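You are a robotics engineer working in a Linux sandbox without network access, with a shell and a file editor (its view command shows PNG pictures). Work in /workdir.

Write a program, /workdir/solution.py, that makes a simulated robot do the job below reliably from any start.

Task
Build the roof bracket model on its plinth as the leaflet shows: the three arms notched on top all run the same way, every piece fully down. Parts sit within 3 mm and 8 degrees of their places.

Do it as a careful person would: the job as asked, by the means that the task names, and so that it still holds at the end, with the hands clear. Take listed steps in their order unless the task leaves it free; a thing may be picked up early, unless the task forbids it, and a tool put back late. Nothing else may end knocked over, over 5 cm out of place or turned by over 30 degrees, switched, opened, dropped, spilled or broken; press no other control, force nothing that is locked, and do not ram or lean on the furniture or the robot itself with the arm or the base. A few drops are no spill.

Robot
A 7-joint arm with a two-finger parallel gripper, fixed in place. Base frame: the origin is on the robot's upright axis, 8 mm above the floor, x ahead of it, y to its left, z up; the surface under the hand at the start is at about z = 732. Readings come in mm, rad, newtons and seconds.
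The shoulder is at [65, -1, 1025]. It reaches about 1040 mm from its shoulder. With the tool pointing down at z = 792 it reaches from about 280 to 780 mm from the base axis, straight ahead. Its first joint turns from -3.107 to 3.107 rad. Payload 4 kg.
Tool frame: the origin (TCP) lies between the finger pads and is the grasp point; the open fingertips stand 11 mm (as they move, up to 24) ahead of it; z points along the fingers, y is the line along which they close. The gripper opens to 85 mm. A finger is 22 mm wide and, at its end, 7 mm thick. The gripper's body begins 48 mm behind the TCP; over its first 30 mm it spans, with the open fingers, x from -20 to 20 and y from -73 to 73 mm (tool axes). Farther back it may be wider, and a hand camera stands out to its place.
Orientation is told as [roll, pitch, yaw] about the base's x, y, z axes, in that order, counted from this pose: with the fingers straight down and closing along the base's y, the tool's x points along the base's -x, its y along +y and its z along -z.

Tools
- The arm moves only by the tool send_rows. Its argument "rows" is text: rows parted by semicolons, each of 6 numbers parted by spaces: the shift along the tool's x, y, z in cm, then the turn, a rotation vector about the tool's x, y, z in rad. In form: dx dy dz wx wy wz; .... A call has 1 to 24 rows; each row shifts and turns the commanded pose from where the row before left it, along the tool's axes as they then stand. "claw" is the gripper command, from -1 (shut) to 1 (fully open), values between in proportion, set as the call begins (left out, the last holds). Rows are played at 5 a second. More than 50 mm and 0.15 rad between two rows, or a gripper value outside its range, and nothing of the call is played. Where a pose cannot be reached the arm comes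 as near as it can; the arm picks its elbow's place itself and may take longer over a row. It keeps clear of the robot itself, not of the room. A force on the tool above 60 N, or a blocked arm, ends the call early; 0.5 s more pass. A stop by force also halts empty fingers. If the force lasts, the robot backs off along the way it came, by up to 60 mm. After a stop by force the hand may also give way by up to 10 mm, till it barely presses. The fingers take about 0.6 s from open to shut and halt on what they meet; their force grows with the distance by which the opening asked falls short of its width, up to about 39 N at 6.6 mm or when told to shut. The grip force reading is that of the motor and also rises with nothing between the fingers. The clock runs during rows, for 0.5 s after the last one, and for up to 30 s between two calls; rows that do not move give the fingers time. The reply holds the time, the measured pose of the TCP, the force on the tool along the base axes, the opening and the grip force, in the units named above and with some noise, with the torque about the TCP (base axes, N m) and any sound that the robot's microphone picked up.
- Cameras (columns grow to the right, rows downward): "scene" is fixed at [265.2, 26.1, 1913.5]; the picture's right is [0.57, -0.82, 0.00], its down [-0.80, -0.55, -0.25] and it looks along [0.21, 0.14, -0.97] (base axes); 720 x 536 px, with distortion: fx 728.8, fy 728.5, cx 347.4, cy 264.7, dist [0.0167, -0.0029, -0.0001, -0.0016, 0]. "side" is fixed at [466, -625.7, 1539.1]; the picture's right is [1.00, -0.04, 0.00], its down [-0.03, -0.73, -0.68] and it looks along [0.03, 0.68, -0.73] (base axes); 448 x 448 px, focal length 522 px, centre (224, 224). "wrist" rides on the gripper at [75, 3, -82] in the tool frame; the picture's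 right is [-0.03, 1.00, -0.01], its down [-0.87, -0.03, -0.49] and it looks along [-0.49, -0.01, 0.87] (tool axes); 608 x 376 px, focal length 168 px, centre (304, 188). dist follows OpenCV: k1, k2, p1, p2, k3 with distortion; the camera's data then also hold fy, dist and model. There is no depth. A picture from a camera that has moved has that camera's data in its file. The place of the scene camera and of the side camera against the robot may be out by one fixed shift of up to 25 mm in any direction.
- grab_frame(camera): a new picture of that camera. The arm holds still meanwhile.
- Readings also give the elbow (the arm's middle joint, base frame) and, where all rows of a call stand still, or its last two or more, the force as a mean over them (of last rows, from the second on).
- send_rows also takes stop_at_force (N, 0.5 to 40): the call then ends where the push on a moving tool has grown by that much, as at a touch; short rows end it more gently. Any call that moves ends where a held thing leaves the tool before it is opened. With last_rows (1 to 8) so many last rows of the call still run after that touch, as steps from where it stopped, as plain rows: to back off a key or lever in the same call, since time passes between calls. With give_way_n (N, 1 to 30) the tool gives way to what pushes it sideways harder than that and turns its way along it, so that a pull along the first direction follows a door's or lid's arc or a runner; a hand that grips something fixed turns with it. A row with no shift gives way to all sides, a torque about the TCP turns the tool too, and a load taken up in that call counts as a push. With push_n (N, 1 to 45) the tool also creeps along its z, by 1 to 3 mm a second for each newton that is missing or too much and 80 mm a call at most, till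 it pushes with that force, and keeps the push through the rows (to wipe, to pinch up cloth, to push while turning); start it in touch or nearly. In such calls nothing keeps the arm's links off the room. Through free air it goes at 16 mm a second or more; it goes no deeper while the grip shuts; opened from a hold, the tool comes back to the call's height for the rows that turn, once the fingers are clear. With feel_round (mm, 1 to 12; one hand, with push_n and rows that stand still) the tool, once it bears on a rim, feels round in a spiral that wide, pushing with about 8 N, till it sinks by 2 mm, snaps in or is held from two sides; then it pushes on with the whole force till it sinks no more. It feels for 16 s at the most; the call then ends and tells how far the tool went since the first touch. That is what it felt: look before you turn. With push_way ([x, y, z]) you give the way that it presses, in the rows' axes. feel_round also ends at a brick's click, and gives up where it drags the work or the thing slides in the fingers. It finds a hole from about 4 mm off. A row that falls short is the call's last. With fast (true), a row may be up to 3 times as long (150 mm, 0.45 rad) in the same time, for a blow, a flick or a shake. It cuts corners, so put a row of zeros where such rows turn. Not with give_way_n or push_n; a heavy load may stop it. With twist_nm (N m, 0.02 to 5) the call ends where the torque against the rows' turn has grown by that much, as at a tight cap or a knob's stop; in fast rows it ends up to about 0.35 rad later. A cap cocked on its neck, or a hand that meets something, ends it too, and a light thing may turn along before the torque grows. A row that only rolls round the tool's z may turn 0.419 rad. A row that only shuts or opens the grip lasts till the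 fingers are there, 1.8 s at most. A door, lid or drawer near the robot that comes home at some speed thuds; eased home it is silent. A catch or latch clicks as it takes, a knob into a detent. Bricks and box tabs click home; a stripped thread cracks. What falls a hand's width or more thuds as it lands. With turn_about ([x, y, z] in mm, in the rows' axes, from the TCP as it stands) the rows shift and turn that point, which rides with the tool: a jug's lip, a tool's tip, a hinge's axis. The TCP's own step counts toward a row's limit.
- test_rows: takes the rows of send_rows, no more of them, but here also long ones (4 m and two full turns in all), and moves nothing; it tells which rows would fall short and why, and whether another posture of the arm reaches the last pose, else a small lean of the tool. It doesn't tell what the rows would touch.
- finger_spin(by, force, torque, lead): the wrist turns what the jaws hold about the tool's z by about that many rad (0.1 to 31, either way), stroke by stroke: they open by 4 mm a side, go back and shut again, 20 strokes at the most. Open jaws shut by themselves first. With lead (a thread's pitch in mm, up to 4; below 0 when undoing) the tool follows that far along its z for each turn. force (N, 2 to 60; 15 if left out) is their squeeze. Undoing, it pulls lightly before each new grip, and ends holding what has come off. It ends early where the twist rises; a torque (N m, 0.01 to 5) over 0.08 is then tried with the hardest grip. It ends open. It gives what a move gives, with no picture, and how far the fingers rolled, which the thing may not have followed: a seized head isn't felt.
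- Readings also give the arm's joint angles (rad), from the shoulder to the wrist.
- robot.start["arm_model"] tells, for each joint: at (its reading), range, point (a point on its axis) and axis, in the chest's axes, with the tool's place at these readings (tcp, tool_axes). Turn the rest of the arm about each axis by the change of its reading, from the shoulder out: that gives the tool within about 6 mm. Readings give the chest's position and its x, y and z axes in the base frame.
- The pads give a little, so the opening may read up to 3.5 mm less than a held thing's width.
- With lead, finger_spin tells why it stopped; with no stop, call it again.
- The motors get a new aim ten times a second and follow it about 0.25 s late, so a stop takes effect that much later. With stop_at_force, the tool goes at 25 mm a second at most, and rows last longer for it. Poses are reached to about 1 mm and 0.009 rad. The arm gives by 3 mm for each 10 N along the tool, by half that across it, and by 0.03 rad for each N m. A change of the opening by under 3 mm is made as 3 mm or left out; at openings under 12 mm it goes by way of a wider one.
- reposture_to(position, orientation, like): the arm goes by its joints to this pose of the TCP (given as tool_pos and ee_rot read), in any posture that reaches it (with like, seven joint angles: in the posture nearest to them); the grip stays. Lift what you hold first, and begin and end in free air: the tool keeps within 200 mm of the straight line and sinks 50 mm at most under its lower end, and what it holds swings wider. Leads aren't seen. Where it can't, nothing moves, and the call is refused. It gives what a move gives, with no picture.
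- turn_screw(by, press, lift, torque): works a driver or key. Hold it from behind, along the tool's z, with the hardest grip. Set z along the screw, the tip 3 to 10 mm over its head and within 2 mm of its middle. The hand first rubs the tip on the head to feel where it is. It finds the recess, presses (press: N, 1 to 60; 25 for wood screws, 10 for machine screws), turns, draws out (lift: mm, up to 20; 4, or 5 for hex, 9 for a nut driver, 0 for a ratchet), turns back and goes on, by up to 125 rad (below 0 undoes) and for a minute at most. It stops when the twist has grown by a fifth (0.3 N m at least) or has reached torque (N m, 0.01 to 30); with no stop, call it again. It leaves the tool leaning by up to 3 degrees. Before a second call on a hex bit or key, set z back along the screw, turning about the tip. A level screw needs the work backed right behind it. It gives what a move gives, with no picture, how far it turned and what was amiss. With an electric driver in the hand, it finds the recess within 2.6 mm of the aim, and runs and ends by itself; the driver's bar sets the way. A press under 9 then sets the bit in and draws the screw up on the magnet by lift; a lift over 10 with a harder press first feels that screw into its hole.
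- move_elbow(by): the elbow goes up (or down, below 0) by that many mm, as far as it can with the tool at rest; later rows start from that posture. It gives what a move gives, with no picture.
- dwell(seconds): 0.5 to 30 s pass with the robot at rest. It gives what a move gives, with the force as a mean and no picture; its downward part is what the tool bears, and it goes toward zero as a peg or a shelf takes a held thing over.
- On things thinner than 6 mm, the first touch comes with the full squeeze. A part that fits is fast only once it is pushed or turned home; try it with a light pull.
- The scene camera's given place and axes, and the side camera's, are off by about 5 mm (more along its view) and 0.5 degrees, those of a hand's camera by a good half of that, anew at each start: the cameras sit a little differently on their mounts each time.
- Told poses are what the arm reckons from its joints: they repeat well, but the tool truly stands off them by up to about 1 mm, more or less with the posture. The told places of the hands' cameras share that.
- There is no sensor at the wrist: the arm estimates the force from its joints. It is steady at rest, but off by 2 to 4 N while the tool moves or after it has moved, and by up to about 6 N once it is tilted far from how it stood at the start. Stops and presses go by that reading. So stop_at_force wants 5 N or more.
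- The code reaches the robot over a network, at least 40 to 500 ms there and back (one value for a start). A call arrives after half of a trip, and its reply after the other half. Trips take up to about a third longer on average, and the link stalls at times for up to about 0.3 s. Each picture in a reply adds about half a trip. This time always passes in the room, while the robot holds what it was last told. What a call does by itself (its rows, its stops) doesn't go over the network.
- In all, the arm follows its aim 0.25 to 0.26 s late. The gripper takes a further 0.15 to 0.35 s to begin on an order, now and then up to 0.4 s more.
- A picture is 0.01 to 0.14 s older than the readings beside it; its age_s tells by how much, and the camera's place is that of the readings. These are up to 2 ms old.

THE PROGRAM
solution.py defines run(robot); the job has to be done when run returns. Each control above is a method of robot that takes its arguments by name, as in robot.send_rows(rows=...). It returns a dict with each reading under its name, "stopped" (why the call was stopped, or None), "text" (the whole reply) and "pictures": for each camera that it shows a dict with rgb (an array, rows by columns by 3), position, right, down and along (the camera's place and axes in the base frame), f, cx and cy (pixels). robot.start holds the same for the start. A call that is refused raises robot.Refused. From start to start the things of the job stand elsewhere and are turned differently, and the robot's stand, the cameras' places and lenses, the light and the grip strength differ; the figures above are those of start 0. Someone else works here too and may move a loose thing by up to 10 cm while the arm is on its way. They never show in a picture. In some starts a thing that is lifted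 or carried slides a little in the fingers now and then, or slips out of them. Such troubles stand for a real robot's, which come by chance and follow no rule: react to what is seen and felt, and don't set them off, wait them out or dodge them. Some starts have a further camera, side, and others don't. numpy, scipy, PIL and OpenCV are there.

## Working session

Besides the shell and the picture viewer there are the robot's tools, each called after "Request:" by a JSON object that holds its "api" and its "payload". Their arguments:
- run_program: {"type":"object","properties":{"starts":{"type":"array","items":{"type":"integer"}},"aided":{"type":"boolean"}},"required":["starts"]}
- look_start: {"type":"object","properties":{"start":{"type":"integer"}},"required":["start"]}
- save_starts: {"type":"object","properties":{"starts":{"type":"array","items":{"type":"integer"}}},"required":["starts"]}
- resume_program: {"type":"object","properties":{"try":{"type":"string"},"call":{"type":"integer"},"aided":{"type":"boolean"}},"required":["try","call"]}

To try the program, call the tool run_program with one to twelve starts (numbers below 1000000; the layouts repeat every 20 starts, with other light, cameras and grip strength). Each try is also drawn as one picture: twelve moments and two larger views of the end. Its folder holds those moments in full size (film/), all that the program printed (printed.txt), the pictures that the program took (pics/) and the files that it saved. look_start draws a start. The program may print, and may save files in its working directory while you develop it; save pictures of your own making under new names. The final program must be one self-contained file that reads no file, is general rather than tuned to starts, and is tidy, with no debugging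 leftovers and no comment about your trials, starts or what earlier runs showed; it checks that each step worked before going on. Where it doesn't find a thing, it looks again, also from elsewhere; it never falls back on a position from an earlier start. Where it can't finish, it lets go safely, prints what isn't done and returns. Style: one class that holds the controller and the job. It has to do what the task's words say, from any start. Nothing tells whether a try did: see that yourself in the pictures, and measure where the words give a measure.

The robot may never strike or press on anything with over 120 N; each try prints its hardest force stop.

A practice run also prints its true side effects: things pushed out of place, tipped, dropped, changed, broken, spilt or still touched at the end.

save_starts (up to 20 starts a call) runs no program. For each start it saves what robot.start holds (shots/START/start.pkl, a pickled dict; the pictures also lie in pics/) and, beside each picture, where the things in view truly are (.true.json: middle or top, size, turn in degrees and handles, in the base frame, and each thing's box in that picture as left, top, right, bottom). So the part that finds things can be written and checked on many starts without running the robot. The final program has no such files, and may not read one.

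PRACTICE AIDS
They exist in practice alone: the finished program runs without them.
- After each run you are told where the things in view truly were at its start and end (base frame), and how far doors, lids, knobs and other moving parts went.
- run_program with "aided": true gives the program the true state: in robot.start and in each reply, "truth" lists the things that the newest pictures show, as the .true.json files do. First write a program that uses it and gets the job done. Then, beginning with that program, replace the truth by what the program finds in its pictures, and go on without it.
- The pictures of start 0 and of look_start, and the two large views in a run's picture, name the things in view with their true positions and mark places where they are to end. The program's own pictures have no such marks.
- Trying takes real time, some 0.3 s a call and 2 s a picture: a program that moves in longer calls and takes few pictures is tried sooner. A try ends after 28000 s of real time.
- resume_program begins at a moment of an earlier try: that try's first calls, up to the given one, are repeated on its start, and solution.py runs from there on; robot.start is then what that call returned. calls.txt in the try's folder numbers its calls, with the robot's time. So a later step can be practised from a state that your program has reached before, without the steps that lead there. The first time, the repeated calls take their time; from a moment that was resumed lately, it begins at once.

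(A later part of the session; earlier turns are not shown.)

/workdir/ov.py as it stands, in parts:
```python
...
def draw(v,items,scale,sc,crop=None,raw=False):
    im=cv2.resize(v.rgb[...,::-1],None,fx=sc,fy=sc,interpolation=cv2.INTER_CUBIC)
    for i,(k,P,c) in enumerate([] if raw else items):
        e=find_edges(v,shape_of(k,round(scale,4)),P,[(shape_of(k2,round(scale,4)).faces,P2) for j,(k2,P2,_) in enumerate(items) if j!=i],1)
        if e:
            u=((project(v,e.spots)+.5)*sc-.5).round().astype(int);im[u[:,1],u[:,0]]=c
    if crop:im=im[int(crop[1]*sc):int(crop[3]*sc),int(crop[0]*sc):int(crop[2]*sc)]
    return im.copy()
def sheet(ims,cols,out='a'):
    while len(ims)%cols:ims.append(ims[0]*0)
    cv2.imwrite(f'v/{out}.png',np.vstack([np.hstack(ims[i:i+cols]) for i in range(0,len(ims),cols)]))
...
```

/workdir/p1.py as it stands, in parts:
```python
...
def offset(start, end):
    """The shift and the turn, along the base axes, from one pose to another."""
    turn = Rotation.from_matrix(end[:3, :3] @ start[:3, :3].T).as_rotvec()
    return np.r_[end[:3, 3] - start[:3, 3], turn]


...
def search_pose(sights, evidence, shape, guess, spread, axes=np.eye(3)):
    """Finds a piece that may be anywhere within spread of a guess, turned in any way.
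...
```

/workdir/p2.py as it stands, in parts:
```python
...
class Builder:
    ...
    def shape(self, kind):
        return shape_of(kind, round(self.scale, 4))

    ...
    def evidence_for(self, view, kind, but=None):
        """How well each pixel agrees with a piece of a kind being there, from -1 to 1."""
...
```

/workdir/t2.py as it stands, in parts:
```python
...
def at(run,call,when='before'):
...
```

```bash
cd /workdir && cat hooks.py dev.py; cat ov.py calls.py replay.py t2.py ed.py; ls runs/016_start2 | head; cat e3.py
```

```text
for n in 'survey pick put_on set_down shift_piece search look_at check_model line_up'.split():
    if hasattr(Builder, n): trace(n)
@after('calibrate')
def _(b, views, *a):
    yield
    log('cal', len(views), pv(b.plinth.pose), 'scale', round(b.scale, 4), 'fix', dv(np.eye(4), b.camera_fix), vs_truth(b, b.plinth))
@after('survey')
def _(b):
    yield
    for p in b.loose: log(' ', short(p), 'sup', p.support, 'rng', round(p.range), vs_truth(b, p))
@after('pick')
def _(b, piece, grip):
    r = yield
    if r: log('picked w', b.width, 'exp', grip.width, 'grip', dv(grip.grip, b.held.grip), 'q3', b.joints[2])
    else: log('not picked')
@after('measure_held')
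def _(b, view):
    g = b.held.grip.copy()
    r = yield
    log('held' if r else 'SLID', dv(g, b.held.grip), vs_truth(b, Record(kind=b.held.kind, pose=view.tool @ b.held.grip)))
@after('measure_bearers')
def _(b, place, views):
    old = [p.pose.copy() for p in b.bearers(place)]
    yield
    log('bearers', *[dv(o, p.pose) for o, p in zip(old, b.bearers(place))])
@after('settle')
def _(b, goal, *a):
    r = yield
    log('settled', r, len(b.lags), dv(goal, b.tool))
@after('let_go')
def _(b, *a):
    h = b.held and Record(kind=b.held.kind, pose=b.tool @ b.held.grip)
    if not h: log('SQUARED')
    else: log('at release', dv(b.plinth.pose, h.pose), b.force, vs_truth(b, h))
    yield
@after('inspect')
def _(b, place):
    yield
    if place.piece: log('inspected', dv(b.plinth.pose @ place.pose, place.piece.pose), 'nominal z', place.pose[2, 3], vs_truth(b, place.piece))
@after('find_fallen')
def _(b, kind, spot, views):
    r = yield
    log('fallen', kind, spot, r and (short(r), round(r.support, 2), vs_truth(b, r)))


# ================= development harness (not part of the final program)
import pickle, copy, sys, time, traceback
LOG = open(globals().get('LOGNAME', 'log.txt'), 'w')
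DEV = Record(calls=[], looks=[], t=0, truth={}, depth=0, b=None)
def log(*a):
    print(f'[{len(DEV.calls)} {DEV.t:.0f}s]' + ' ' * DEV.depth, *[np.round(x, 2).tolist() if isinstance(x, (np.ndarray, float)) else x for x in a], file=LOG, flush=True)
def pv(M):
    return f"({M[0,3]:.1f},{M[1,3]:.1f},{M[2,3]:.1f} y{np.degrees(yaw_of(M)):.1f} t{np.degrees(tilt_of(M)):.1f})"
def dv(A, B):
    o = offset(np.eye(4), inv(A) @ B)
    return "[%.2f %.2f %.2f | %.2f %.2f %.2f]" % (*o[:3], *np.degrees(o[3:]))
def strip(r):
    r = dict(r)
    r['pictures'] = {k: {a: b for a, b in v.items() if a != 'rgb'} for k, v in (r.get('pictures') or {}).items()}
    return r
class Proxy:
    def __init__(s, robot):
        s.robot, s.start, s.Refused = robot, robot.start, robot.Refused
    def __getattr__(s, name):
        def call(**kw):
            try:
                r = getattr(s.robot, name)(**kw)
            except s.Refused as e:
                DEV.calls.append((name, kw, str(e))); log('REFUSED', name, e); raise
            DEV.calls.append((name, kw, strip(r))); DEV.t = r.get('t', DEV.t)
            if r.get('truth'): DEV.truth = r['truth']
            if r.get('stopped'): log('STOP', r['stopped'][:70], r.get('tool_pos'), r.get('wrist_force'))
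            for line in r.get('text', '').split('\n'):
                if 'sound' in line or 'heard' in line: log('SOUND', line)
            return r
        return call
def short(x):
    if isinstance(x, Record):
        return getattr(x, 'kind', 'rec') + (pv(x.pose) if hasattr(x, 'pose') else pv(x.tool) if hasattr(x, 'tool') else '')
    if isinstance(x, np.ndarray): return pv(x) if x.shape == (4, 4) else str(np.round(x, 1)) if x.size < 8 else 'arr'
    if isinstance(x, list): return f'list{len(x)}'
    return str(x)[:40]
def trace(name):
    f = getattr(Builder, name)
    def g(s, *a, **k):
        log(name, *[short(x) for x in a]); DEV.depth += 1
        try: return f(s, *a, **k)
        except RuntimeError as e:
            log('!!', name, e); raise
        finally: DEV.depth -= 1
    setattr(Builder, name, g)
def vs_truth(b, p):
    if not DEV.truth: return ''
    m = b.middle(p); t = min(DEV.truth, key=lambda t: norm(t['centre'] - m))
    if norm(t['centre'] - m) > 25: return 'T?'
    return f"T[{t['name'][:11]} {np.round(m - t['centre'], 1).tolist()} y{np.degrees(wrap(yaw_of(p.pose) - np.radians(t['yaw']), PI / 2)):.1f} t{t['tilt']}]"
def after(name):
    def deco(h):
        if not hasattr(Builder, name): return
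        f = getattr(Builder, name)
        def g(s, *a, **k):
            gen = h(s, *a, **k); next(gen)
            r = f(s, *a, **k)
            try: gen.send(r)
            except StopIteration: pass
            return r
        setattr(Builder, name, g)
    return deco
def state(b):
    cp = lambda p: dict(kind=p.kind, pose=p.pose.copy())
    return dict(loose=[cp(p) for p in b.loose], model=[cp(p) for p in b.model()], scale=b.scale, table=b.table, fix=b.camera_fix.copy(), colour=b.table_colour,
                held=b.held and dict(kind=b.held.kind, grip=b.held.grip.copy()), leaflet=b.leaflet)
@after('look')
def _(b):
    if DEV.looks: DEV.looks[-1]['after'] = state(b)
    v = yield
    v.call = len(DEV.calls)
    who = [f.name for f in traceback.extract_stack() if hasattr(Builder, f.name)][-2:]
    DEV.looks.append(dict(call=v.call, who=who, told=v.told, tool=v.tool, width=v.width, focal=v.focal, centre=v.centre, before=state(b), truth=DEV.truth))
exec(HOOKS)
def run(robot):
    b = DEV.b = Builder(Proxy(robot)); t0 = time.process_time()
    try:
        b.run()
    except Exception:
        log(traceback.format_exc()); print(traceback.format_exc()[-300:])
    finally:
        if DEV.looks: DEV.looks[-1]['after'] = state(b)
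        log('END cpu', time.process_time() - t0, 'looks', len(DEV.looks))
        pickle.dump(dict(start=strip(robot.start), calls=DEV.calls, looks=DEV.looks), open(globals().get('RECNAME', 'rec.pkl'), 'wb'))
# python3 ov.py RUN cols scale [crop=..] [before|raw] calls... : overlays of the program's beliefs -> v/a.png
import sys
from replay import *
exec(open('p1.py').read())
def mkview(d,L,fix):
    rgb=img(d,L['call']);image=rgb.astype(np.float32)
    return Record(rgb=rgb,contrast=cv2.GaussianBlur(image-0.6*image.mean(2,keepdims=True),(0,0),0.6),focal=L['focal'],centre=L['centre'],told=L['told'],camera=L['told']@fix,tool=L['tool'],width=L['width'],call=L['call'])
def draw(v,items,scale,sc,crop=None,raw=False):
    im=cv2.resize(v.rgb[...,::-1],None,fx=sc,fy=sc,interpolation=cv2.INTER_CUBIC)
    for i,(k,P,c) in enumerate([] if raw else items):
        e=find_edges(v,shape_of(k,round(scale,4)),P,[(shape_of(k2,round(scale,4)).faces,P2) for j,(k2,P2,_) in enumerate(items) if j!=i],1)
        if e:
            u=((project(v,e.spots)+.5)*sc-.5).round().astype(int);im[u[:,1],u[:,0]]=c
    if crop:im=im[int(crop[1]*sc):int(crop[3]*sc),int(crop[0]*sc):int(crop[2]*sc)]
    return im.copy()
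def sheet(ims,cols,out='a'):
    while len(ims)%cols:ims.append(ims[0]*0)
    cv2.imwrite(f'v/{out}.png',np.vstack([np.hstack(ims[i:i+cols]) for i in range(0,len(ims),cols)]))
if __name__=='__main__':
    d,rec=load(sys.argv[1]);cols,sc=int(sys.argv[2]),float(sys.argv[3]);a=sys.argv[4:];crop=None;when='after';raw=False
    if a[0].startswith('crop='):crop=[int(x) for x in a.pop(0)[5:].split(',')]
    if a[0]=='before':when=a.pop(0)
    if a[0]=='raw':raw=a.pop(0)
    ims=[]
    for c in map(int,a):
        L=min(rec['looks'],key=lambda L:abs(L['call']-c));S=L[when];v=mkview(d,L,S['fix'])
        items=[(p['kind'],p['pose'],(255,255,0)) for p in S['loose']]+[(p['kind'],p['pose'],(0,255,255)) for p in S['model']]
        H=L['before']['held'] and (S['held'] or L['before']['held'])
        if H:items.append((H['kind'],v.tool@H['grip'],(255,0,255)))
        im=draw(v,items,S['scale'],sc,crop,raw);cv2.putText(im,f"{L['call']} {L['who'][-1]}",(3,14),0,.5,(255,255,255),1);ims.append(im)
    sheet(ims,cols)
# python3 calls.py RUN from to : calls with the things that moved
from replay import *
d,rec=load(sys.argv[1]);a,b=int(sys.argv[2]),int(sys.argv[3]);last=None
for i,(n,k,r) in enumerate(rec['calls'],1):
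    if isinstance(r,str):
        if a<=i<=b:print(i,n,r)
        continue
    T=[(t['name'][:11],*map(int,t['centre']),int(t['yaw']),t['tilt']) for t in r.get('truth') or []]
    if a<=i<=b:
        kk={x:(round(y,2) if isinstance(y,float) else y) for x,y in k.items() if x not in('rows','camera')}
        print(i,n[:5],len(k.get('rows','').split(';')),kk,*[r.get(x,'') for x in('t','tool_pos','wrist_force','grip_width')],(r.get('stopped') or '')[:30],[t for t in T if last and t not in last][:6])
    last=T or last
# python3 replay.py RUNDIR [old] : replays recorded replies through solution.py (or the run's own copy); log in /tmp/rlog.txt
import sys,pickle,cv2,glob
def load(d):
    d=glob.glob(f'runs/{d}*')[0] if not d.startswith('runs') else d
    return d,pickle.load(open(d+'/rec.pkl','rb'))
import functools
@functools.lru_cache(99)
def files(d):
    rec=load(d)[1];g=[i+1 for i,c in enumerate(rec['calls']) if c[0]=='grab_frame']
    f=sorted(glob.glob(d+'/pics/*.png'),key=lambda x:int(x.split('/')[-1].split('_')[0]))
    return dict(zip(g,f[len(f)-len(g):]))
def img(d,call,cam='wrist'): return cv2.imread(files(d)[call] if call else f'{d}/pics/000_{cam}.png')[...,::-1].copy()
class Fake:
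    class Refused(Exception):pass
    def __init__(s,d,rec):
        s.d,s.rec,s.i=d,rec,0;s.start=rec['start']
        for c,p in s.start['pictures'].items():p['rgb']=img(d,0,c)
    def __getattr__(s,name):
        def call(**kw):
            n,k,r=s.rec['calls'][s.i];s.i+=1
            if n!=name:raise KeyError(f'out of sync at {s.i}')
            if isinstance(r,str):raise s.Refused(r)
            r=dict(r);r['pictures']={c:dict(p,rgb=img(s.d,s.i,c)) for c,p in r['pictures'].items()}
            return r
        return call
if __name__=='__main__':
    d,rec=load(sys.argv[1]);G=dict(LOGNAME='/tmp/rlog.txt',RECNAME='/tmp/rec.pkl')
    exec(compile(open(d+'/solution.py' if len(sys.argv)>2 else 'solution.py').read(),'solution.py','exec'),G);G['run'](Fake(d,rec))
# offline: state before a look -> Builder
from ov import *
exec(open('p2.py').read())
def at(run,call,when='before'):
    d,rec=load(run);L=min(rec['looks'],key=lambda L:abs(L['call']-call));S=L[when]
    if S['leaflet'] is None or L['who'][0]=='survey' or L['who'][1]=='survey':S=dict(next(x for x in rec['looks'] if x['before']['loose'])['before'],loose=[])
    b=Builder(Fake(d,rec));b.scale,b.table,b.camera_fix,b.table_colour,b.leaflet=S['scale'],S['table'],S['fix'],S['colour'],S['leaflet']
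    b.plinth=Record(**S['model'][0]);b.plan_places()
    for p in S['model'][1:]:
        min((q for q in b.places if q.kind==p['kind']),key=lambda q:norm((b.plinth.pose@q.pose-p['pose'])[:3,3])).piece=Record(**p)
    b.loose=[Record(**p,range=400,view=None,support=0) for p in S['loose']]
    b.held=S['held'] and Record(**S['held'],width=L['width']);b.tool=b.aim=L['tool'];b.width=L['width'];b.mount=inv(L['tool'])@L['told']
    return b,mkview(d,L,S['fix']),L
import re
def sub(f,a,b,n=1):
    s=open(f).read();assert s.count(a)>=1,('missing',a[:60]);assert n==0 or s.count(a)==n,('count',s.count(a),a[:60]);open(f,'w').write(s.replace(a,b))
def span(s,name):
    m=re.search(r'^((?: *@.*\n)*)( *)def '+name+r'\(',s,re.M);assert m,name;ind=len(m.group(2))
    e=re.search(r'\n\n+(?= {0,%d}\S)|\Z'%ind,s[m.end():]);return m.start(),m.end()+e.start()
def put(f,name,new):
    "replaces a def by new text (may hold several defs; empty deletes)"
    s=open(f).read();a,b=span(s,name);new=new.strip('\n')
    open(f,'w').write(s[:a]+new+s[b:] if new else s[:a]+s[b:].lstrip('\n'))
def show(f,*names):
    s=open(f).read()
    for n in names:a,b=span(s,n);print(s[a:b]+'\n')
if __name__=='__main__':
    import sys
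    for n in sys.argv[1:]:show('p2.py' if 'def '+n+'(' in open('p2.py').read() else 'p1.py',n)
calls.txt
film
film.png
log.txt
pics
printed.txt
rec.pkl
solution.py
_put = Builder.put_on
def exp(b, places):
    if b.held.kind != 'block': return _put(b, places)
    place, turn = b.seat_for(b.held, places, b.surroundings())
    goal = lambda: b.seat_pose(place) @ spin(turn) @ inv(b.held.grip)
    b.travel(moved(goal(), 32 * UP) @ pose((-35, 0, 0)))
    v = b.look(); b.measure_held(v); b.measure_bearers(place, [v])
    rng = np.random.default_rng(1)
    for r in (0.8, 1.4, 2.0):
      for entry in (0.3, 1.8, 3.3) * 3:
        b.move(moved(goal(), 28 * UP)); b.lower(goal(), UP, (18, 14), 7)
        v = b.look(); b.measure_held(v); b.measure_bearers(place, [v])
        g = goal(); b.lower(moved(g, r * heading(rng.uniform(0, 6.28))), UP, (11, 8.5, 7 * b.scale - entry), 7)
        P = b.tool @ b.held.grip; seat = b.seat_pose(place) @ spin(turn)
        tip = max(t['tilt'] for t in DEV.truth if 'short' in t['name'])
        held, b.held = b.held, None
        b.set_opening(held.width + 8)
        t = min((t for t in DEV.truth if 'bearing' in t['name']), key=lambda t: norm(t['centre'] - P[:3, 3]))
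        log('RES', r, entry, dv(seat, P), 'tip', tip, '->', np.round(t['centre'] - apply(seat, (0, 0, 10.4)), 1), 'yaw', round(np.degrees(wrap(np.radians(t['yaw']) - yaw_of(seat), PI))), 'tilt', t['tilt'])
        if norm(t['centre'] - P[:3, 3]) > 25: raise KeyError
        W = moved(seat, t['centre'] - apply(seat, (0, 0, 10.4)))
        b.move(W @ inv(held.grip), step=2); b.set_opening(0)
        b.held = held
        b.move(moved(b.aim, 12 * UP), step=2)
    raise KeyError
Builder.put_on = exp
```

```bash
cd /workdir && sed -n 294,307p p2.py; grep -n "" runs/016_start2/log.txt | sed -n 20,130p | cut -c1-210
```

```text
            for spot, scale in product(self.patches(view, core, 3000, 32000), scales):
                shape = shape_of("plinth", scale)
                guesses = [pose(spot, yaw * UP) for yaw in np.arange(0, PI / 2, 0.08)]
                matches = match_outline(view, evidence, shape, guesses, 35)
                guess = max(matches, key=lambda match: match.cover).pose
                fit = fit_pose([(view, [])], shape, guess, (8, 8, 4, 1e-4, 1e-4, 0.1))
                if fit.support > 0.55 and fit.seen > 60:
                    fits.append(Record(**vars(fit), scale=scale, view=view))
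        return max(fits, key=lambda fit: fit.score, default=None)

    def find_leaflet(self, views):
        """Places the leaflet where its drawings show as ink and its blanks as paper."""
        inks = []
        for view in views:
20:[39 58s]   lower long(452.7,529.6,735.2 y10.6 t0.0) sup 0.69 rng 407 T[lower long  [-0.3, -0.4, 0.3] y-0.4 t0]
21:[39 58s] pick column(373.9,340.6,735.2 y77.8 t0.0) column(373.9,340.6,780.2 y77.8 t180.0)
22:[50 89s] picked w 45.6 exp 45.56 grip [0.04 -0.01 -0.23 | -0.02 -0.28 -0.06] q3 -0.43
23:[50 89s] put_on list1
24:[50 89s]  line_up list1
25:[52 92s]   held [-0.38 0.41 -0.10 | -0.00 0.06 0.02] T[model colum [-0.5, 0.2, -1.0] y1.6 t0]
26:[52 92s]   bearers [-0.16 0.14 -0.22 | 0.00 0.00 -0.01]
27:[56 97s]   held [0.30 -0.11 -0.13 | -0.06 -0.29 0.12] T[model colum [-0.3, -0.3, -0.4] y1.4 t0]
28:[56 97s]   bearers [0.22 -0.02 0.03 | 0.00 0.00 0.04]
29:[60 105s]  STOP stopped in row 10: the force on the tool changed by as much as was ask [474.0, 35.4, 813.5] [-1.2, -1.1, 1.0]
30:[60 105s]  at release [-0.19 -0.34 33.06 | -0.09 -0.21 -0.12] [-1.2, -1.1, 1.0] T[model colum [-0.5, 0.5, -0.8] y1.4 t0]
31:[64 108s]  inspected [-0.47 -0.37 0.07 | -0.00 0.00 -1.43] nominal z 33.13 T[model colum [-0.6, 0.4, -0.6] y0.1 t0]
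32:[64 108s] pick cap(705.8,96.4,735.2 y40.7 t0.0) cap(709.7,99.8,763.7 y40.7 t180.0)
33:[74 123s] picked w 56.0 exp 55.91 grip [0.29 -0.00 -0.41 | -0.00 -0.24 0.00] q3 -0.23
34:[74 123s] put_on list1
35:[74 123s]  line_up list1
36:[76 126s]   held [-0.41 0.49 -0.28 | -0.02 0.14 -0.06] T[large cap b [-0.9, 0.0, -0.2] y-0.5 t1]
37:[76 126s]   bearers [0.08 -0.17 -0.22 | -0.00 -0.00 0.08]
38:[80 132s]   held [0.42 0.01 0.05 | -0.00 0.09 -0.09] T[large cap b [-0.4, 0.7, 0.1] y-0.6 t0]
39:[80 132s]   bearers [-0.08 -0.04 -0.02 | -0.00 -0.00 0.02]
40:[84 140s]  STOP stopped in row 11: the force on the tool changed by as much as was ask [478.1, 36.7, 854.5] [-1.2, 0.0, 2.6]
41:[84 140s]  at release [-0.71 -0.88 90.39 | -0.02 0.27 -0.06] [-1.2, 0.0, 2.6] T[large cap b [-0.5, 0.9, -0.2] y-0.6 t0]
42:[88 143s]  inspected [-1.34 -0.88 0.04 | 0.00 -0.00 0.10] nominal z 90.08 T[large cap b [-1.1, 0.5, -0.4] y-0.4 t0]
43:[88 143s] pick lower short(620.3,272.6,735.4 y15.0 t0.0) lower short(646.3,279.5,775.7 y15.0 t180.0)
44:[98 159s] picked w 20.8 exp 20.71 grip [-0.40 -0.00 -0.43 | -0.00 -0.01 -0.00] q3 -0.15
45:[98 159s] put_on list1
46:[98 159s]  line_up list1
47:[100 163s]   held [-0.11 0.25 -0.22 | -0.01 0.23 0.13] T[lower short [-0.6, 0.2, -0.3] y-0.2 t0]
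48:[100 163s]   bearers [-0.39 0.34 0.06 | -0.00 -0.00 -0.14]
49:[104 168s]   held [0.14 -0.02 0.02 | -0.00 -0.02 0.00] T[lower short [-0.1, 0.4, 0.6] y0.5 t0]
50:[104 168s]   bearers [0.06 -0.11 0.26 | -0.00 -0.00 -0.15]
51:[108 176s]  STOP stopped in row 12: the force on the tool changed by as much as was ask [497.3, 47.2, 887.1] [-1.6, -1.4, 1.7]
52:[108 176s]  at release [-1.23 -0.57 111.22 | 0.11 0.39 0.05] [-1.6, -1.4, 1.7] T[lower short [-0.1, -0.1, -0.6] y0.6 t0]
53:[112 179s]  inspected [-1.00 -0.29 0.23 | -0.00 0.00 -0.41] nominal z 110.78 T[lower short [-0.1, 0.2, -0.8] y0.1 t0]
54:[112 179s] pick upper short(529.8,-447.6,735.2 y94.7 t0.0) upper short(532.0,-474.5,775.5 y-85.3 t180.0)
55:[122 196s] picked w 20.8 exp 20.71 grip [-0.25 0.00 0.16 | 0.00 -0.22 0.00] q3 0.28
56:[122 196s] put_on list1
57:[122 196s]  line_up list1
58:[125 203s]   held [0.46 -0.38 -0.11 | 0.01 -0.16 0.10] T[upper short [-0.0, 0.4, 0.5] y-0.5 t0]
59:[125 203s]   bearers [0.29 -0.78 0.16 | -0.00 -0.00 0.61] [0.23 0.02 -0.26 | 0.00 0.00 0.09]
60:[129 208s]   SLID [-2.10 -0.13 -1.99 | 0.01 2.76 -0.05] T[upper short [0.5, -1.4, -2.0] y-0.5 t0]
61:[132 211s]   held [0.28 -0.00 -0.07 | -0.00 -0.09 0.00] T[upper short [0.9, -0.8, -2.3] y-0.6 t3]
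62:[132 211s]   bearers [0.19 -0.07 0.18 | -0.00 -0.00 0.23] [-0.17 0.02 0.00 | 0.00 0.00 -0.20]
63:[136 216s]   held [-0.26 -0.01 0.01 | -0.00 0.13 -0.02] T[upper short [1.2, -0.9, -1.9] y0.3 t3]
64:[136 216s]   bearers [0.61 0.75 -0.26 | -0.00 0.00 -0.80] [0.02 0.17 0.12 | 0.00 0.00 -0.20]
65:[139 221s]  STOP stopped in row 7: the force on the tool changed by as much as was aske [485.2, 11.5, 900.5] [-1.4, -2.2, 2.3]
66:[142 225s]  STOP stopped in row 7: the force on the tool changed by as much as was aske [485.5, 11.1, 900.5] [-1.2, -2.0, 1.7]
67:[145 229s]  STOP stopped in row 7: the force on the tool changed by as much as was aske [485.3, 12.0, 900.6] [-1.4, -0.5, 2.9]
68:[148 233s]  STOP stopped in row 7: the force on the tool changed by as much as was aske [485.8, 12.0, 900.9] [-1.1, -0.8, 1.6]
69:[151 238s]  STOP stopped in row 7: the force on the tool changed by as much as was aske [484.5, 11.3, 900.5] [-1.6, 0.0, 1.5]
70:[153 241s]  line_up list1
71:[155 242s]   held [0.57 0.01 -0.09 | -0.00 -0.18 -0.02] T[upper short [0.8, -0.8, -2.2] y-0.1 t3]
72:[155 242s]   bearers [-0.26 -0.38 -0.12 | -0.00 -0.00 0.46] [-1.21 -0.36 -0.31 | 0.00 0.00 -0.12]
73:[159 247s]   held [-0.47 0.01 0.02 | -0.00 0.15 -0.02] T[upper short [1.1, -0.7, -1.5] y0.3 t2]
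74:[159 247s]   bearers [0.34 0.38 -0.36 | -0.00 0.00 -0.04] [0.09 0.14 -0.11 | 0.00 0.00 0.00]
75:[162 252s]  STOP stopped in row 7: the force on the tool changed by as much as was aske [484.6, 10.6, 900.6] [-0.9, -0.6, 3.0]
76:[165 256s]  STOP stopped in row 7: the force on the tool changed by as much as was aske [485.1, 10.4, 900.7] [-1.4, 0.0, 1.1]
77:[168 260s]  STOP stopped in row 7: the force on the tool changed by as much as was aske [484.7, 11.9, 900.7] [-1.6, 0.7, 1.6]
78:[171 265s]  STOP stopped in row 7: the force on the tool changed by as much as was aske [485.9, 11.2, 900.7] [-1.5, -0.3, 1.8]
79:[174 269s]  STOP stopped in row 7: the force on the tool changed by as much as was aske [484.6, 10.5, 900.7] [-2.7, -0.4, 1.5]
80:[176 272s]  !! put_on the upper short does not go down
81:[176 272s] check_model
82:[176 272s]  look_at [473.6  35.9 863.6] 220 list0
83:[178 274s]  look_at [473.6  35.9 863.6] 220 list1
84:[180 277s]  look_at [473.6  35.9 863.6] 220 list2
85:[182 282s] set_down
86:[185 291s]  STOP stopped in row 10: the force on the tool changed by as much as was ask [436.2, -180.0, 775.6] [-1.5, 0.7, 1.5]
87:[185 291s]  at release [-149.95 -153.58 -0.84 | -0.15 0.32 130.28] [-1.5, 0.7, 1.5] T[upper short [1.5, -0.5, -2.7] y-0.2 t2]
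88:[188 294s]  look_at [ 411.4 -169.3  753.3]
89:[190 296s] pick upper short(409.3,-169.0,735.2 y157.8 t0.0) upper short(434.2,-179.2,775.5 y-22.2 t180.0)
90:[200 310s] picked w 20.8 exp 20.71 grip [-0.01 -0.00 0.03 | -0.00 0.21 0.00] q3 0.13
91:[200 310s] put_on list1
92:[200 310s]  line_up list1
93:[202 313s]   SLID [-2.74 -0.41 -0.13 | 0.01 -0.03 0.10] T[upper short [-0.4, 0.2, -0.1] y-0.4 t0]
94:[204 315s]   held [-0.02 -0.04 -0.00 | -0.00 0.06 -0.00] T[upper short [0.7, 0.0, 0.5] y0.2 t0]
95:[204 315s]   bearers [-0.13 -0.37 0.08 | -0.00 -0.00 0.38] [0.35 0.07 0.05 | 0.00 0.00 -0.35]
96:[208 320s]   held [-1.05 -0.00 -0.04 | -0.00 -0.03 0.00] T[upper short [0.8, -0.7, 0.8] y-0.3 t0]
97:[208 320s]   bearers [0.04 0.22 0.12 | -0.00 -0.00 -0.42] [0.21 0.15 -0.24 | 0.00 -0.00 0.18]
98:[211 324s]  STOP stopped in row 6: the force on the tool changed by as much as was aske [484.4, 14.2, 901.3] [-1.7, 0.0, 2.0]
99:[214 328s]  STOP stopped in row 5: the force on the tool changed by as much as was aske [484.2, 13.8, 901.5] [-1.0, -0.9, 2.0]
100:[217 333s]  STOP stopped in row 6: the force on the tool changed by as much as was aske [482.9, 14.7, 901.3] [-0.5, -1.4, 1.2]
101:[220 337s]  STOP stopped in row 6: the force on the tool changed by as much as was aske [484.0, 14.7, 901.3] [-1.2, -0.5, -0.2]
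102:[223 341s]  STOP stopped in row 6: the force on the tool changed by as much as was aske [483.1, 13.8, 901.4] [-0.6, 0.1, 1.4]
103:[225 344s]  line_up list1
104:[227 345s]   held [0.98 -0.02 0.04 | 0.00 0.12 -0.00] T[upper short [-0.1, 0.2, 0.7] y-0.4 t0]
105:[227 345s]   bearers [-0.00 0.03 0.07 | 0.00 -0.00 0.42] [0.30 -0.15 0.35 | 0.00 0.00 0.48]
106:[231 350s]   held [-1.03 0.08 -0.07 | -0.00 -0.06 -0.05] T[upper short [0.2, -0.9, 0.6] y-0.5 t0]
107:[231 350s]   bearers [0.12 0.20 -0.21 | -0.00 0.00 -0.14] [-0.03 -0.15 0.29 | 0.00 0.00 -0.00]
108:[234 355s]  STOP stopped in row 5: the force on the tool changed by as much as was aske [484.0, 14.2, 901.2] [-1.5, -1.0, 2.3]
109:[237 359s]  STOP stopped in row 6: the force on the tool changed by as much as was aske [484.4, 13.8, 901.1] [-2.1, -0.1, 1.6]
110:[240 363s]  STOP stopped in row 6: the force on the tool changed by as much as was aske [483.4, 14.9, 901.1] [-1.1, -0.8, 1.3]
111:[243 367s]  STOP stopped in row 6: the force on the tool changed by as much as was aske [484.0, 13.9, 901.1] [-1.1, -1.4, 2.0]
112:[246 371s]  STOP stopped in row 5: the force on the tool changed by as much as was aske [483.5, 13.8, 901.5] [-1.6, -0.6, 2.2]
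113:[248 374s]  !! put_on the upper short does not go down
114:[248 374s] check_model
115:[248 374s]  look_at [473.6  35.9 864.2] 220 list0
116:[250 375s]  look_at [473.6  35.9 864.2] 220 list1
117:[252 378s]  look_at [473.6  35.9 864.2] 220 list2
118:[254 382s] set_down
119:[257 391s]  STOP stopped in row 9: the force on the tool changed by as much as was aske [411.9, -146.0, 775.5] [-1.2, -0.4, 0.2]
120:[257 391s]  at release [-149.96 -153.29 0.14 | -0.16 0.06 -117.47] [-1.2, -0.4, 0.2] T[upper short [-0.5, 1.7, 0.3] y0.0 t0]
121:[260 395s]  look_at [ 411.4 -169.3  753.3]
122:[262 396s] pick upper short(411.4,-169.3,735.2 y-90.0 t0.0) upper short(411.4,-196.2,775.5 y-90.0 t180.0)
123:[274 417s] picked w 20.8 exp 20.71 grip [-0.69 -0.00 -0.32 | -0.00 0.18 0.00] q3 0.33
124:[274 417s] put_on list1
125:[274 417s]  line_up list1
126:[276 420s]   held [0.69 0.43 -0.02 | -0.01 -0.02 0.16] T[upper short [0.6, -0.1, 0.2] y0.1 t0]
127:[276 420s]   bearers [-0.01 -0.40 0.11 | -0.00 -0.00 0.45] [0.17 0.07 -0.32 | 0.00 0.00 0.09]
128:[280 426s]   SLID [2.13 0.02 -2.13 | -0.00 -2.94 -0.05] T[upper short [1.3, -1.2, -2.5] y-0.4 t0]
129:[283 428s]   held [-0.24 0.02 -0.00 | 0.00 0.06 -0.03] T[upper short [0.5, -1.3, -2.1] y0.1 t3]
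130:[283 428s]   bearers [0.21 -0.14 -0.11 | 0.00 -0.00 0.37] [0.36 -0.05 -0.11 | 0.00 0.00 0.16]
```

```bash
cd /workdir && grep -n "" runs/016_start2/log.txt | sed -n 131,175p | cut -c1-170; python3 ov.py 016_start2 2 2.5 crop=150,60,460,330 227 231
```

```text
131:[287 434s]   held [0.28 0.01 -0.01 | 0.00 -0.09 -0.03] T[upper short [0.9, -1.4, -2.4] y0.1 t3]
132:[287 434s]   bearers [0.27 0.50 -0.29 | -0.00 0.00 -0.55] [0.07 0.12 0.05 | 0.00 0.00 -0.15]
133:[290 438s]  STOP stopped in row 7: the force on the tool changed by as much as was aske [485.7, 10.9, 900.9] [-1.5, 0.0, 1.6]
134:[293 443s]  STOP stopped in row 7: the force on the tool changed by as much as was aske [486.3, 10.2, 901.0] [-1.5, -0.1, 1.1]
135:[296 447s]  STOP stopped in row 7: the force on the tool changed by as much as was aske [485.9, 11.6, 901.0] [-2.1, -1.2, 1.6]
136:[299 451s]  STOP stopped in row 7: the force on the tool changed by as much as was aske [486.2, 11.1, 900.8] [-0.9, -0.5, 2.4]
137:[302 455s]  STOP stopped in row 7: the force on the tool changed by as much as was aske [485.6, 10.5, 900.8] [-1.1, -1.5, 1.9]
138:[304 458s]  line_up list1
139:[306 460s]   held [-0.28 0.02 -0.01 | 0.00 0.06 -0.05] T[upper short [1.0, -1.1, -2.3] y-0.5 t3]
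140:[306 460s]   bearers [0.02 -0.14 -0.03 | -0.00 -0.00 0.55] [-0.51 0.17 -0.13 | 0.00 0.00 -0.09]
141:[310 465s]   held [0.27 0.03 0.02 | 0.00 -0.09 -0.09] T[upper short [1.1, -0.9, -2.0] y-0.1 t3]
142:[310 465s]   bearers [0.19 0.30 -0.09 | -0.00 0.00 -0.40] [0.43 0.46 -0.59 | 0.00 0.00 0.09]
143:[313 470s]  STOP stopped in row 7: the force on the tool changed by as much as was aske [486.2, 11.4, 900.9] [-1.3, -1.0, 0.4]
144:[316 474s]  STOP stopped in row 7: the force on the tool changed by as much as was aske [486.7, 10.3, 901.0] [-1.1, -1.0, 1.8]
145:[319 478s]  STOP stopped in row 7: the force on the tool changed by as much as was aske [485.5, 12.8, 900.9] [-0.9, -1.5, 1.6]
146:[322 483s]  STOP stopped in row 7: the force on the tool changed by as much as was aske [486.2, 11.7, 900.9] [-2.0, -1.7, 1.1]
147:[325 487s]  STOP stopped in row 7: the force on the tool changed by as much as was aske [485.3, 11.0, 900.9] [-1.9, -0.4, 2.8]
148:[327 490s]  !! put_on the upper short does not go down
149:[327 490s] check_model
150:[327 490s]  look_at [473.6  35.9 863.3] 220 list0
151:[329 492s]  look_at [473.6  35.9 863.3] 220 list1
152:[331 495s]  look_at [473.6  35.9 863.3] 220 list2
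153:[333 498s] set_down
154:[336 508s]  STOP stopped in row 11: the force on the tool changed by as much as was ask [412.1, -142.3, 776.1] [-1.5, 0.4, 1.4]
155:[336 508s]  at release [-149.69 -153.06 -0.56 | 0.15 -0.24 62.40] [-1.5, 0.4, 1.4] T[upper short [-0.4, 1.0, -2.4] y-0.1 t3]
156:[339 511s]  look_at [ 411.4 -169.3  753.3]
157:[341 513s] pick upper short(411.4,-169.3,735.2 y90.0 t0.0) upper short(411.4,-196.2,775.5 y-90.0 t180.0)
158:[353 534s] picked w 20.8 exp 20.71 grip [0.41 -0.00 -0.53 | -0.00 -0.24 -0.00] q3 0.26
159:[353 534s] put_on list1
160:[353 534s]  line_up list1
161:[355 538s]   held [-0.52 -0.26 -0.03 | 0.01 0.01 0.05] T[upper short [0.2, -0.3, 0.4] y0.2 t0]
162:[355 538s]   bearers [0.03 -0.32 -0.24 | -0.00 -0.00 1.04] [0.29 0.05 0.08 | 0.00 0.00 0.02]
163:[359 543s]   held [-0.94 -0.04 -0.02 | -0.00 0.02 -0.01] T[upper short [-0.1, -1.3, 0.7] y0.7 t0]
164:[359 543s]   bearers [0.34 0.63 -0.15 | -0.00 0.00 -0.85] [0.00 0.14 0.09 | 0.00 0.00 0.01]
165:[363 551s]  STOP stopped in row 12: the force on the tool changed by as much as was ask [485.6, 12.3, 887.8] [-0.9, -1.0, 2.4]
166:[363 551s]  at release [-0.20 -0.90 111.70 | 0.03 0.35 90.11] [-0.9, -1.0, 2.4] T[lower short [0.9, -0.9, -0.1] y-0.4 t0]
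167:[367 554s]  inspected [0.51 0.43 0.16 | -0.00 -0.00 -0.04] nominal z 110.78 T[lower short [0.0, 0.2, -0.9] y-0.5 t0]
168:[367 554s] pick block(484.7,-120.5,735.1 y65.3 t0.0) block(484.7,-120.5,765.2 y-114.7 t180.0)
169:[377 570s] picked w 33.2 exp 33.13 grip [-0.07 -0.00 -0.43 | -0.00 0.23 -0.00] q3 0.3
170:[377 570s] put_on list4
171:[377 570s]  line_up list4
172:[380 576s]   held [-0.07 -0.44 0.11 | 0.01 0.01 -0.06] T[small beari [0.2, -0.1, -0.2] y0.2 t0]
173:[380 576s]   bearers [0.95 1.09 0.87 | -0.00 0.00 -0.45] [0.37 0.46 0.07 | 0.00 0.00 0.20]
174:[384 581s]   held [-0.35 -0.01 0.19 | 0.00 -0.01 -0.07] T[small beari [0.6, 0.8, 0.3] y0.6 t0]
175:[384 581s]   bearers [0.15 -0.01 0.50 | -0.00 0.00 -0.04] [0.01 -0.03 0.12 | 0.00 0.00 0.01]
```

View /workdir/v/a.png

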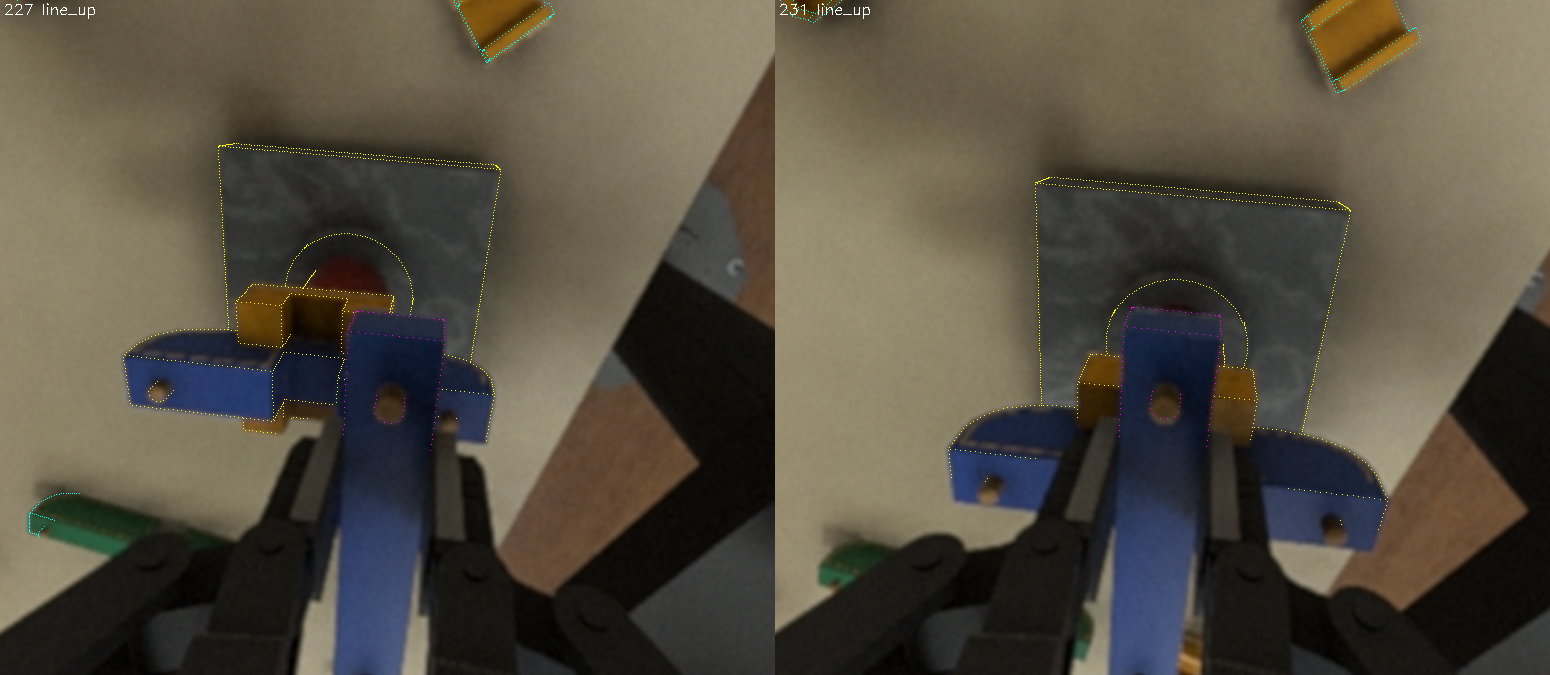

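```bash
cd /workdir && grep -n -B7 -A16 "askew" runs/016_start4/log.txt | cut -c1-170 | head -34; echo ......; grep -n -B4 -A14 "slipped" runs/016_start1/log.txt | grep -v look_at| cut -c1-170
```

```text
35-[72 128s]  STOP stopped in row 10: the force on the tool changed by as much as was ask [420.3, 260.2, 811.4] [-0.9, 1.6, 2.0]
36-[72 128s]  at release [0.39 0.39 30.11 | 0.03 0.03 -0.36] [-0.9, 1.6, 2.0] T[model colum [1.0, 0.8, -1.2] y-1.2 t0]
37-[76 132s]  inspected [0.35 0.38 -0.06 | -0.00 0.00 0.05] nominal z 30.27 T[model colum [1.0, 0.8, -1.1] y0.2 t0]
38-[76 132s] pick cap(191.6,625.8,738.0 y8.6 t0.0) cap(190.9,630.4,766.0 y98.6 t180.0)
39-[86 151s] picked w 51.2 exp 51.08 grip [0.00 0.84 0.36 | 0.34 -0.00 0.00] q3 0.14
40-[86 151s] put_on list1
41-[86 151s]  line_up list1
42:[88 155s]   !! line_up the cap sits askew in the fingers
43:[88 155s]  !! put_on the cap sits askew in the fingers
44-[88 155s] check_model
45-[88 155s]  look_at [419.9 259.3 798.9] 220 list0
46-[90 158s]  look_at [419.9 259.3 798.9] 220 list1
47-[92 161s]  look_at [419.9 259.3 798.9] 220 list2
48-[94 164s] set_down
49-[96 171s]  STOP stopped in row 8: the force on the tool changed by as much as was aske [498.2, 454.6, 782.0] [-4.4, -0.2, 0.3]
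50-[96 171s]  at release [160.97 135.54 15.91 | -0.12 -0.12 -141.75] [-4.4, -0.2, 0.3] T[large cap b [1.5, 0.1, 15.3] y0.4 t0]
51-[99 175s]  look_at [494.  456.7 753.1]
52-[103 179s] pick cap(493.5,456.0,738.1 y67.3 t0.0) cap(495.3,460.3,766.1 y67.3 t180.0)
53-[113 197s] picked w 51.2 exp 51.08 grip [-0.04 0.00 -0.39 | 0.00 0.11 0.00] q3 -0.13
54-[113 197s] put_on list1
55-[113 197s]  line_up list1
56-[115 200s]   held [-0.09 -0.03 0.19 | 0.00 0.43 -0.04] T[large cap b [0.3, 0.2, -0.3] y0.3 t0]
57-[115 200s]   bearers [0.23 -0.19 -0.45 | 0.00 -0.00 0.11]
58-[119 206s]   held [0.38 -0.04 0.05 | -0.00 -0.37 0.09] T[large cap b [0.2, 0.6, -0.1] y-0.1 t1]
59-[119 206s]   bearers [-0.18 0.09 -0.23 | 0.00 -0.00 0.07]
......
92-[207 396s] picked w 32.8 exp 32.4 grip [-0.26 0.00 -0.59 | 0.00 0.23 -0.00] q3 0.11
93-[207 396s] put_on list3
94-[207 396s]  line_up list3
95-[208 397s]   STOP stopped in row 5: the held thing left the tool; the commanded pose is  [488.0, -274.5, 891.7] [-1.4, -0.2, 0.2]
96:[208 397s]   !! line_up the block slipped out of the fingers
97:[208 397s]  !! put_on the block slipped out of the fingers
98-[208 397s] check_model
102-[216 411s] pick block(466.6,-239.1,747.8 y130.9 t0.0) block(466.6,-239.1,777.6 y-49.1 t180.0)
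103-[226 431s] picked w 32.8 exp 32.4 grip [0.21 -0.00 -0.41 | -0.00 0.17 0.00] q3 -0.02
104-[226 431s] put_on list3
105-[226 431s]  line_up list3
106-[228 434s]   held [-1.24 -0.01 -0.13 | -0.00 0.00 0.03] T[small beari [0.2, 0.5, 0.1] y-0.2 t0]
107-[228 434s]   bearers [-1.16 -0.25 0.73 | 0.00 0.00 0.04] [-0.34 1.17 0.16 | -0.00 0.00 -0.19]
108-[232 441s]   held [-0.00 0.00 -0.02 | -0.00 -0.03 0.01] T[small beari [0.9, 0.7, 1.1] y-0.1 t0]
109-[232 441s]   bearers [0.04 0.05 0.38 | 0.00 0.00 0.03] [0.08 -0.07 -0.08 | 0.00 -0.00 -0.02]
110-[234 445s]  settled True 5 [-0.14 -0.21 -0.27 | 0.00 -0.09 -0.23]
111-[235 447s]  at release [-49.75 0.11 141.23 | 0.04 0.01 -179.77] [-0.9, -0.7, -0.1] T[small beari [1.2, 0.3, 0.5] y-0.7 t0]
--
160-[351 654s] put_on list4
161-[351 654s]  line_up list4
162-[352 658s]   STOP stopped in row 13: the held thing left the tool; the commanded pose is [473.3, -239.8, 967.0] [-2.8, -0.4, 0.1]
163-[352 658s]   SOUND heard: thud
164:[352 658s]   !! line_up the block slipped out of the fingers
165:[352 658s]  !! put_on the block slipped out of the fingers
166-[352 658s] check_model
170-[358 670s] pick block(447.5,-252.6,747.8 y114.2 t0.0) block(447.5,-252.6,777.6 y-65.8 t180.0)
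171-[368 690s] picked w 32.5 exp 32.4 grip [0.69 0.00 -0.53 | 0.00 0.00 -0.00] q3 0.07
172-[368 690s] put_on list4
173-[368 690s]  line_up list4
174-[370 695s]   SLID [-0.96 0.03 -2.66 | -0.00 -0.77 0.05] T[small beari [-0.0, 0.6, 0.3] y0.1 t0]
175-[372 697s]   held [0.00 0.03 0.02 | -0.00 -0.02 0.05] T[small beari [0.4, 0.3, 0.5] y0.1 t1]
176-[372 697s]   bearers [-0.44 -0.07 0.05 | 0.00 -0.00 -0.01] [0.15 -0.37 0.28 | -0.00 -0.00 0.01]
177-[376 703s]   held [-0.26 -0.06 0.11 | -0.00 -0.08 -0.00] T[small beari [0.6, 0.6, 1.2] y0.1 t1]
178-[376 703s]   bearers [1.42 0.00 -0.01 | -0.00 0.00 0.01] [0.03 -0.06 0.12 | -0.00 -0.00 0.01]
179-[378 707s]  settled True 5 [-0.28 -0.10 -0.29 | 0.01 -0.01 0.00]
```

```bash
cd /workdir && python3 calls.py 016_start4 83 99 | cut -c1-220; python3 ov.py 016_start4 2 2.5 crop=170,100,440,330 88 115; python3 calls.py 016_start1 207 210 | cut -c1-250;  python3 calls.py 016_start1 351 354 | cut -c1-250
```

```text
83 send_ 6 {'stop_at_force': 9} 145.7 [190.4, 629.8, 765.7] [-3.9, 2.3, 0.9] 69.1  []
84 send_ 1 {'claw': 0.04} 147.7 [190.4, 629.7, 765.7] [-3.5, 2.2, 0.6] 51.2  []
85 send_ 4 {} 149.3 [190.7, 630.0, 778.1] [-1.4, 2.8, 0.8] 51.2  [('large cap b', 191, 625, 766, 98, 0)]
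86 send_ 3 {} 150.6 [187.4, 627.8, 814.6] [-2.8, 1.5, -1.0] 51.2  [('large cap b', 188, 623, 802, 99, 0)]
87 send_ 19 {} 155.2 [391.9, 244.0, 882.9] [-2.4, 1.5, 0.8] 51.2  [('large cap b', 388, 242, 852, 29, 8)]
88 grab_ 1 {}      []
89 send_ 3 {} 157.6 [409.2, 259.1, 926.0] [-1.8, -0.1, -0.7] 51.2  [('large cap b', 406, 257, 896, 36, 8)]
90 grab_ 1 {}      []
91 send_ 11 {} 160.9 [415.2, 267.8, 926.3] [-2.6, 0.8, 1.3] 51.2  [('large cap b', 412, 269, 896, -33, 8)]
92 grab_ 1 {}      [('large cap b', 412, 269, 896, -32, 8)]
93 send_ 11 {} 164.3 [426.2, 265.8, 926.1] [-3.3, 3.4, 1.1] 51.2  [('large cap b', 427, 268, 896, -102, 9)]
94 grab_ 1 {}      []
95 send_ 12 {} 168.7 [496.0, 454.5, 814.9] [-1.5, 0.7, 1.9] 51.2  [('large cap b', 493, 455, 785, -23, 8)]
96 send_ 8 {'stop_at_force': 8} 171.4 [498.2, 454.6, 782.0] [-4.4, -0.2, 0.3] 51.2 stopped in row 8: the force on [('large cap b', 493, 456, 754, -23, 0)]
97 send_ 1 {'claw': 0.44} 172.6 [497.4, 454.7, 781.6] [-4.3, -0.7, -1.4] 61.1  [('large cap b', 493, 455, 754, -23, 0)]
98 send_ 3 {} 173.9 [497.8, 454.3, 807.1] [-2.6, 0.7, -0.6] 61.1  []
99 send_ 1 {} 174.9 [497.6, 454.3, 842.2] [-2.6, 0.6, 0.6] 61.1  []
207 send_ 3 {} 395.5 [468.4, -347.1, 827.6] [-0.9, -0.9, -0.2] 32.8  [('small beari', 469, -347, 808, 156, 0)]
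208 send_ 10 {} 397.2 [488.0, -274.5, 891.7] [-1.4, -0.2, 0.2] 25.5 stopped in row 5: the held thi [('small beari', 457, -233, 764, -53, 45)]
209 send_ 9 {} 400.0 [568.5, -123.6, 1025.4] [-0.3, -0.3, -0.9] 25.5  [('small beari', 466, -240, 758, -49, 0)]
210 grab_ 1 {}      []
351 send_ 3 {} 654.5 [331.6, -280.0, 828.3] [-1.3, -0.4, -0.8] 32.8  [('small beari', 332, -280, 808, -118, 0)]
352 send_ 23 {} 658.0 [473.3, -239.8, 967.0] [-2.8, -0.4, 0.1] 24.0 stopped in row 13: the held th [('small beari', 448, -252, 759, -66, 2)]
353 send_ 8 {} 660.6 [578.0, -120.7, 1044.4] [-3.0, -1.3, -0.9] 24.0  [('small beari', 448, -253, 758, -66, 0)]
354 grab_ 1 {}      []
```

View /workdir/v/a.png

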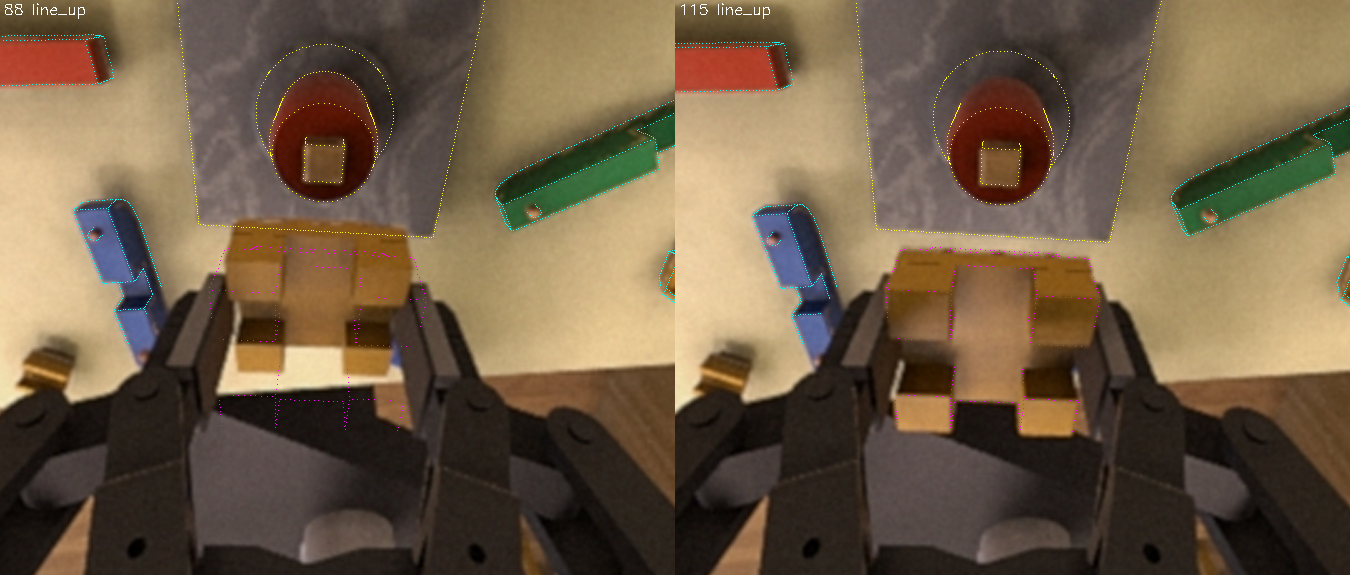

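```bash
cd /workdir && cat > /tmp/a.py <<'E'
import sys;sys.path.insert(0,'.')
from t2 import *
def dv(A, B):
    o = offset(np.eye(4), inv(A) @ B)
    return "[%.2f %.2f %.2f | %.2f %.2f %.2f]" % (*o[:3], *np.degrees(o[3:]))
b,v,L=at('016_start4',88);sh=b.shape('cap');before=v.tool@b.held.grip;ims=[]
for sp in [(20,.6,20,.006,.5,.01),(20,1,25,.03,.5,.03),(20,3,25,.2,.5,.1)]:
    f=search_pose([(v,[])],[b.evidence_for(v,'cap')],sh,before,sp,v.tool[:3,:3]);print(f.support,f.seen,dv(before,f.pose))
    ims.append(draw(v,[('cap',f.pose,(255,0,255))],b.scale,2,(190,140,420,300)))
ims.append(cv2.resize(cv2.cvtColor(((b.evidence_for(v,'cap')+1)*127).astype(np.uint8),8)[140:300,190:420],None,fx=2,fy=2))
sheet(ims,2)
E
python3 /tmp/a.py
```

```text
0.4419312872991209 144.99988017099537 [-1.07 -19.25 -40.10 | 44.58 -0.40 1.02]
0.43249915502689207 112.71285171881625 [0.61 4.70 -26.97 | 67.50 -0.13 1.42]
0.39825118348707444 154.742273925449 [-6.69 -24.74 -57.17 | -8.20 -4.30 4.28]
```

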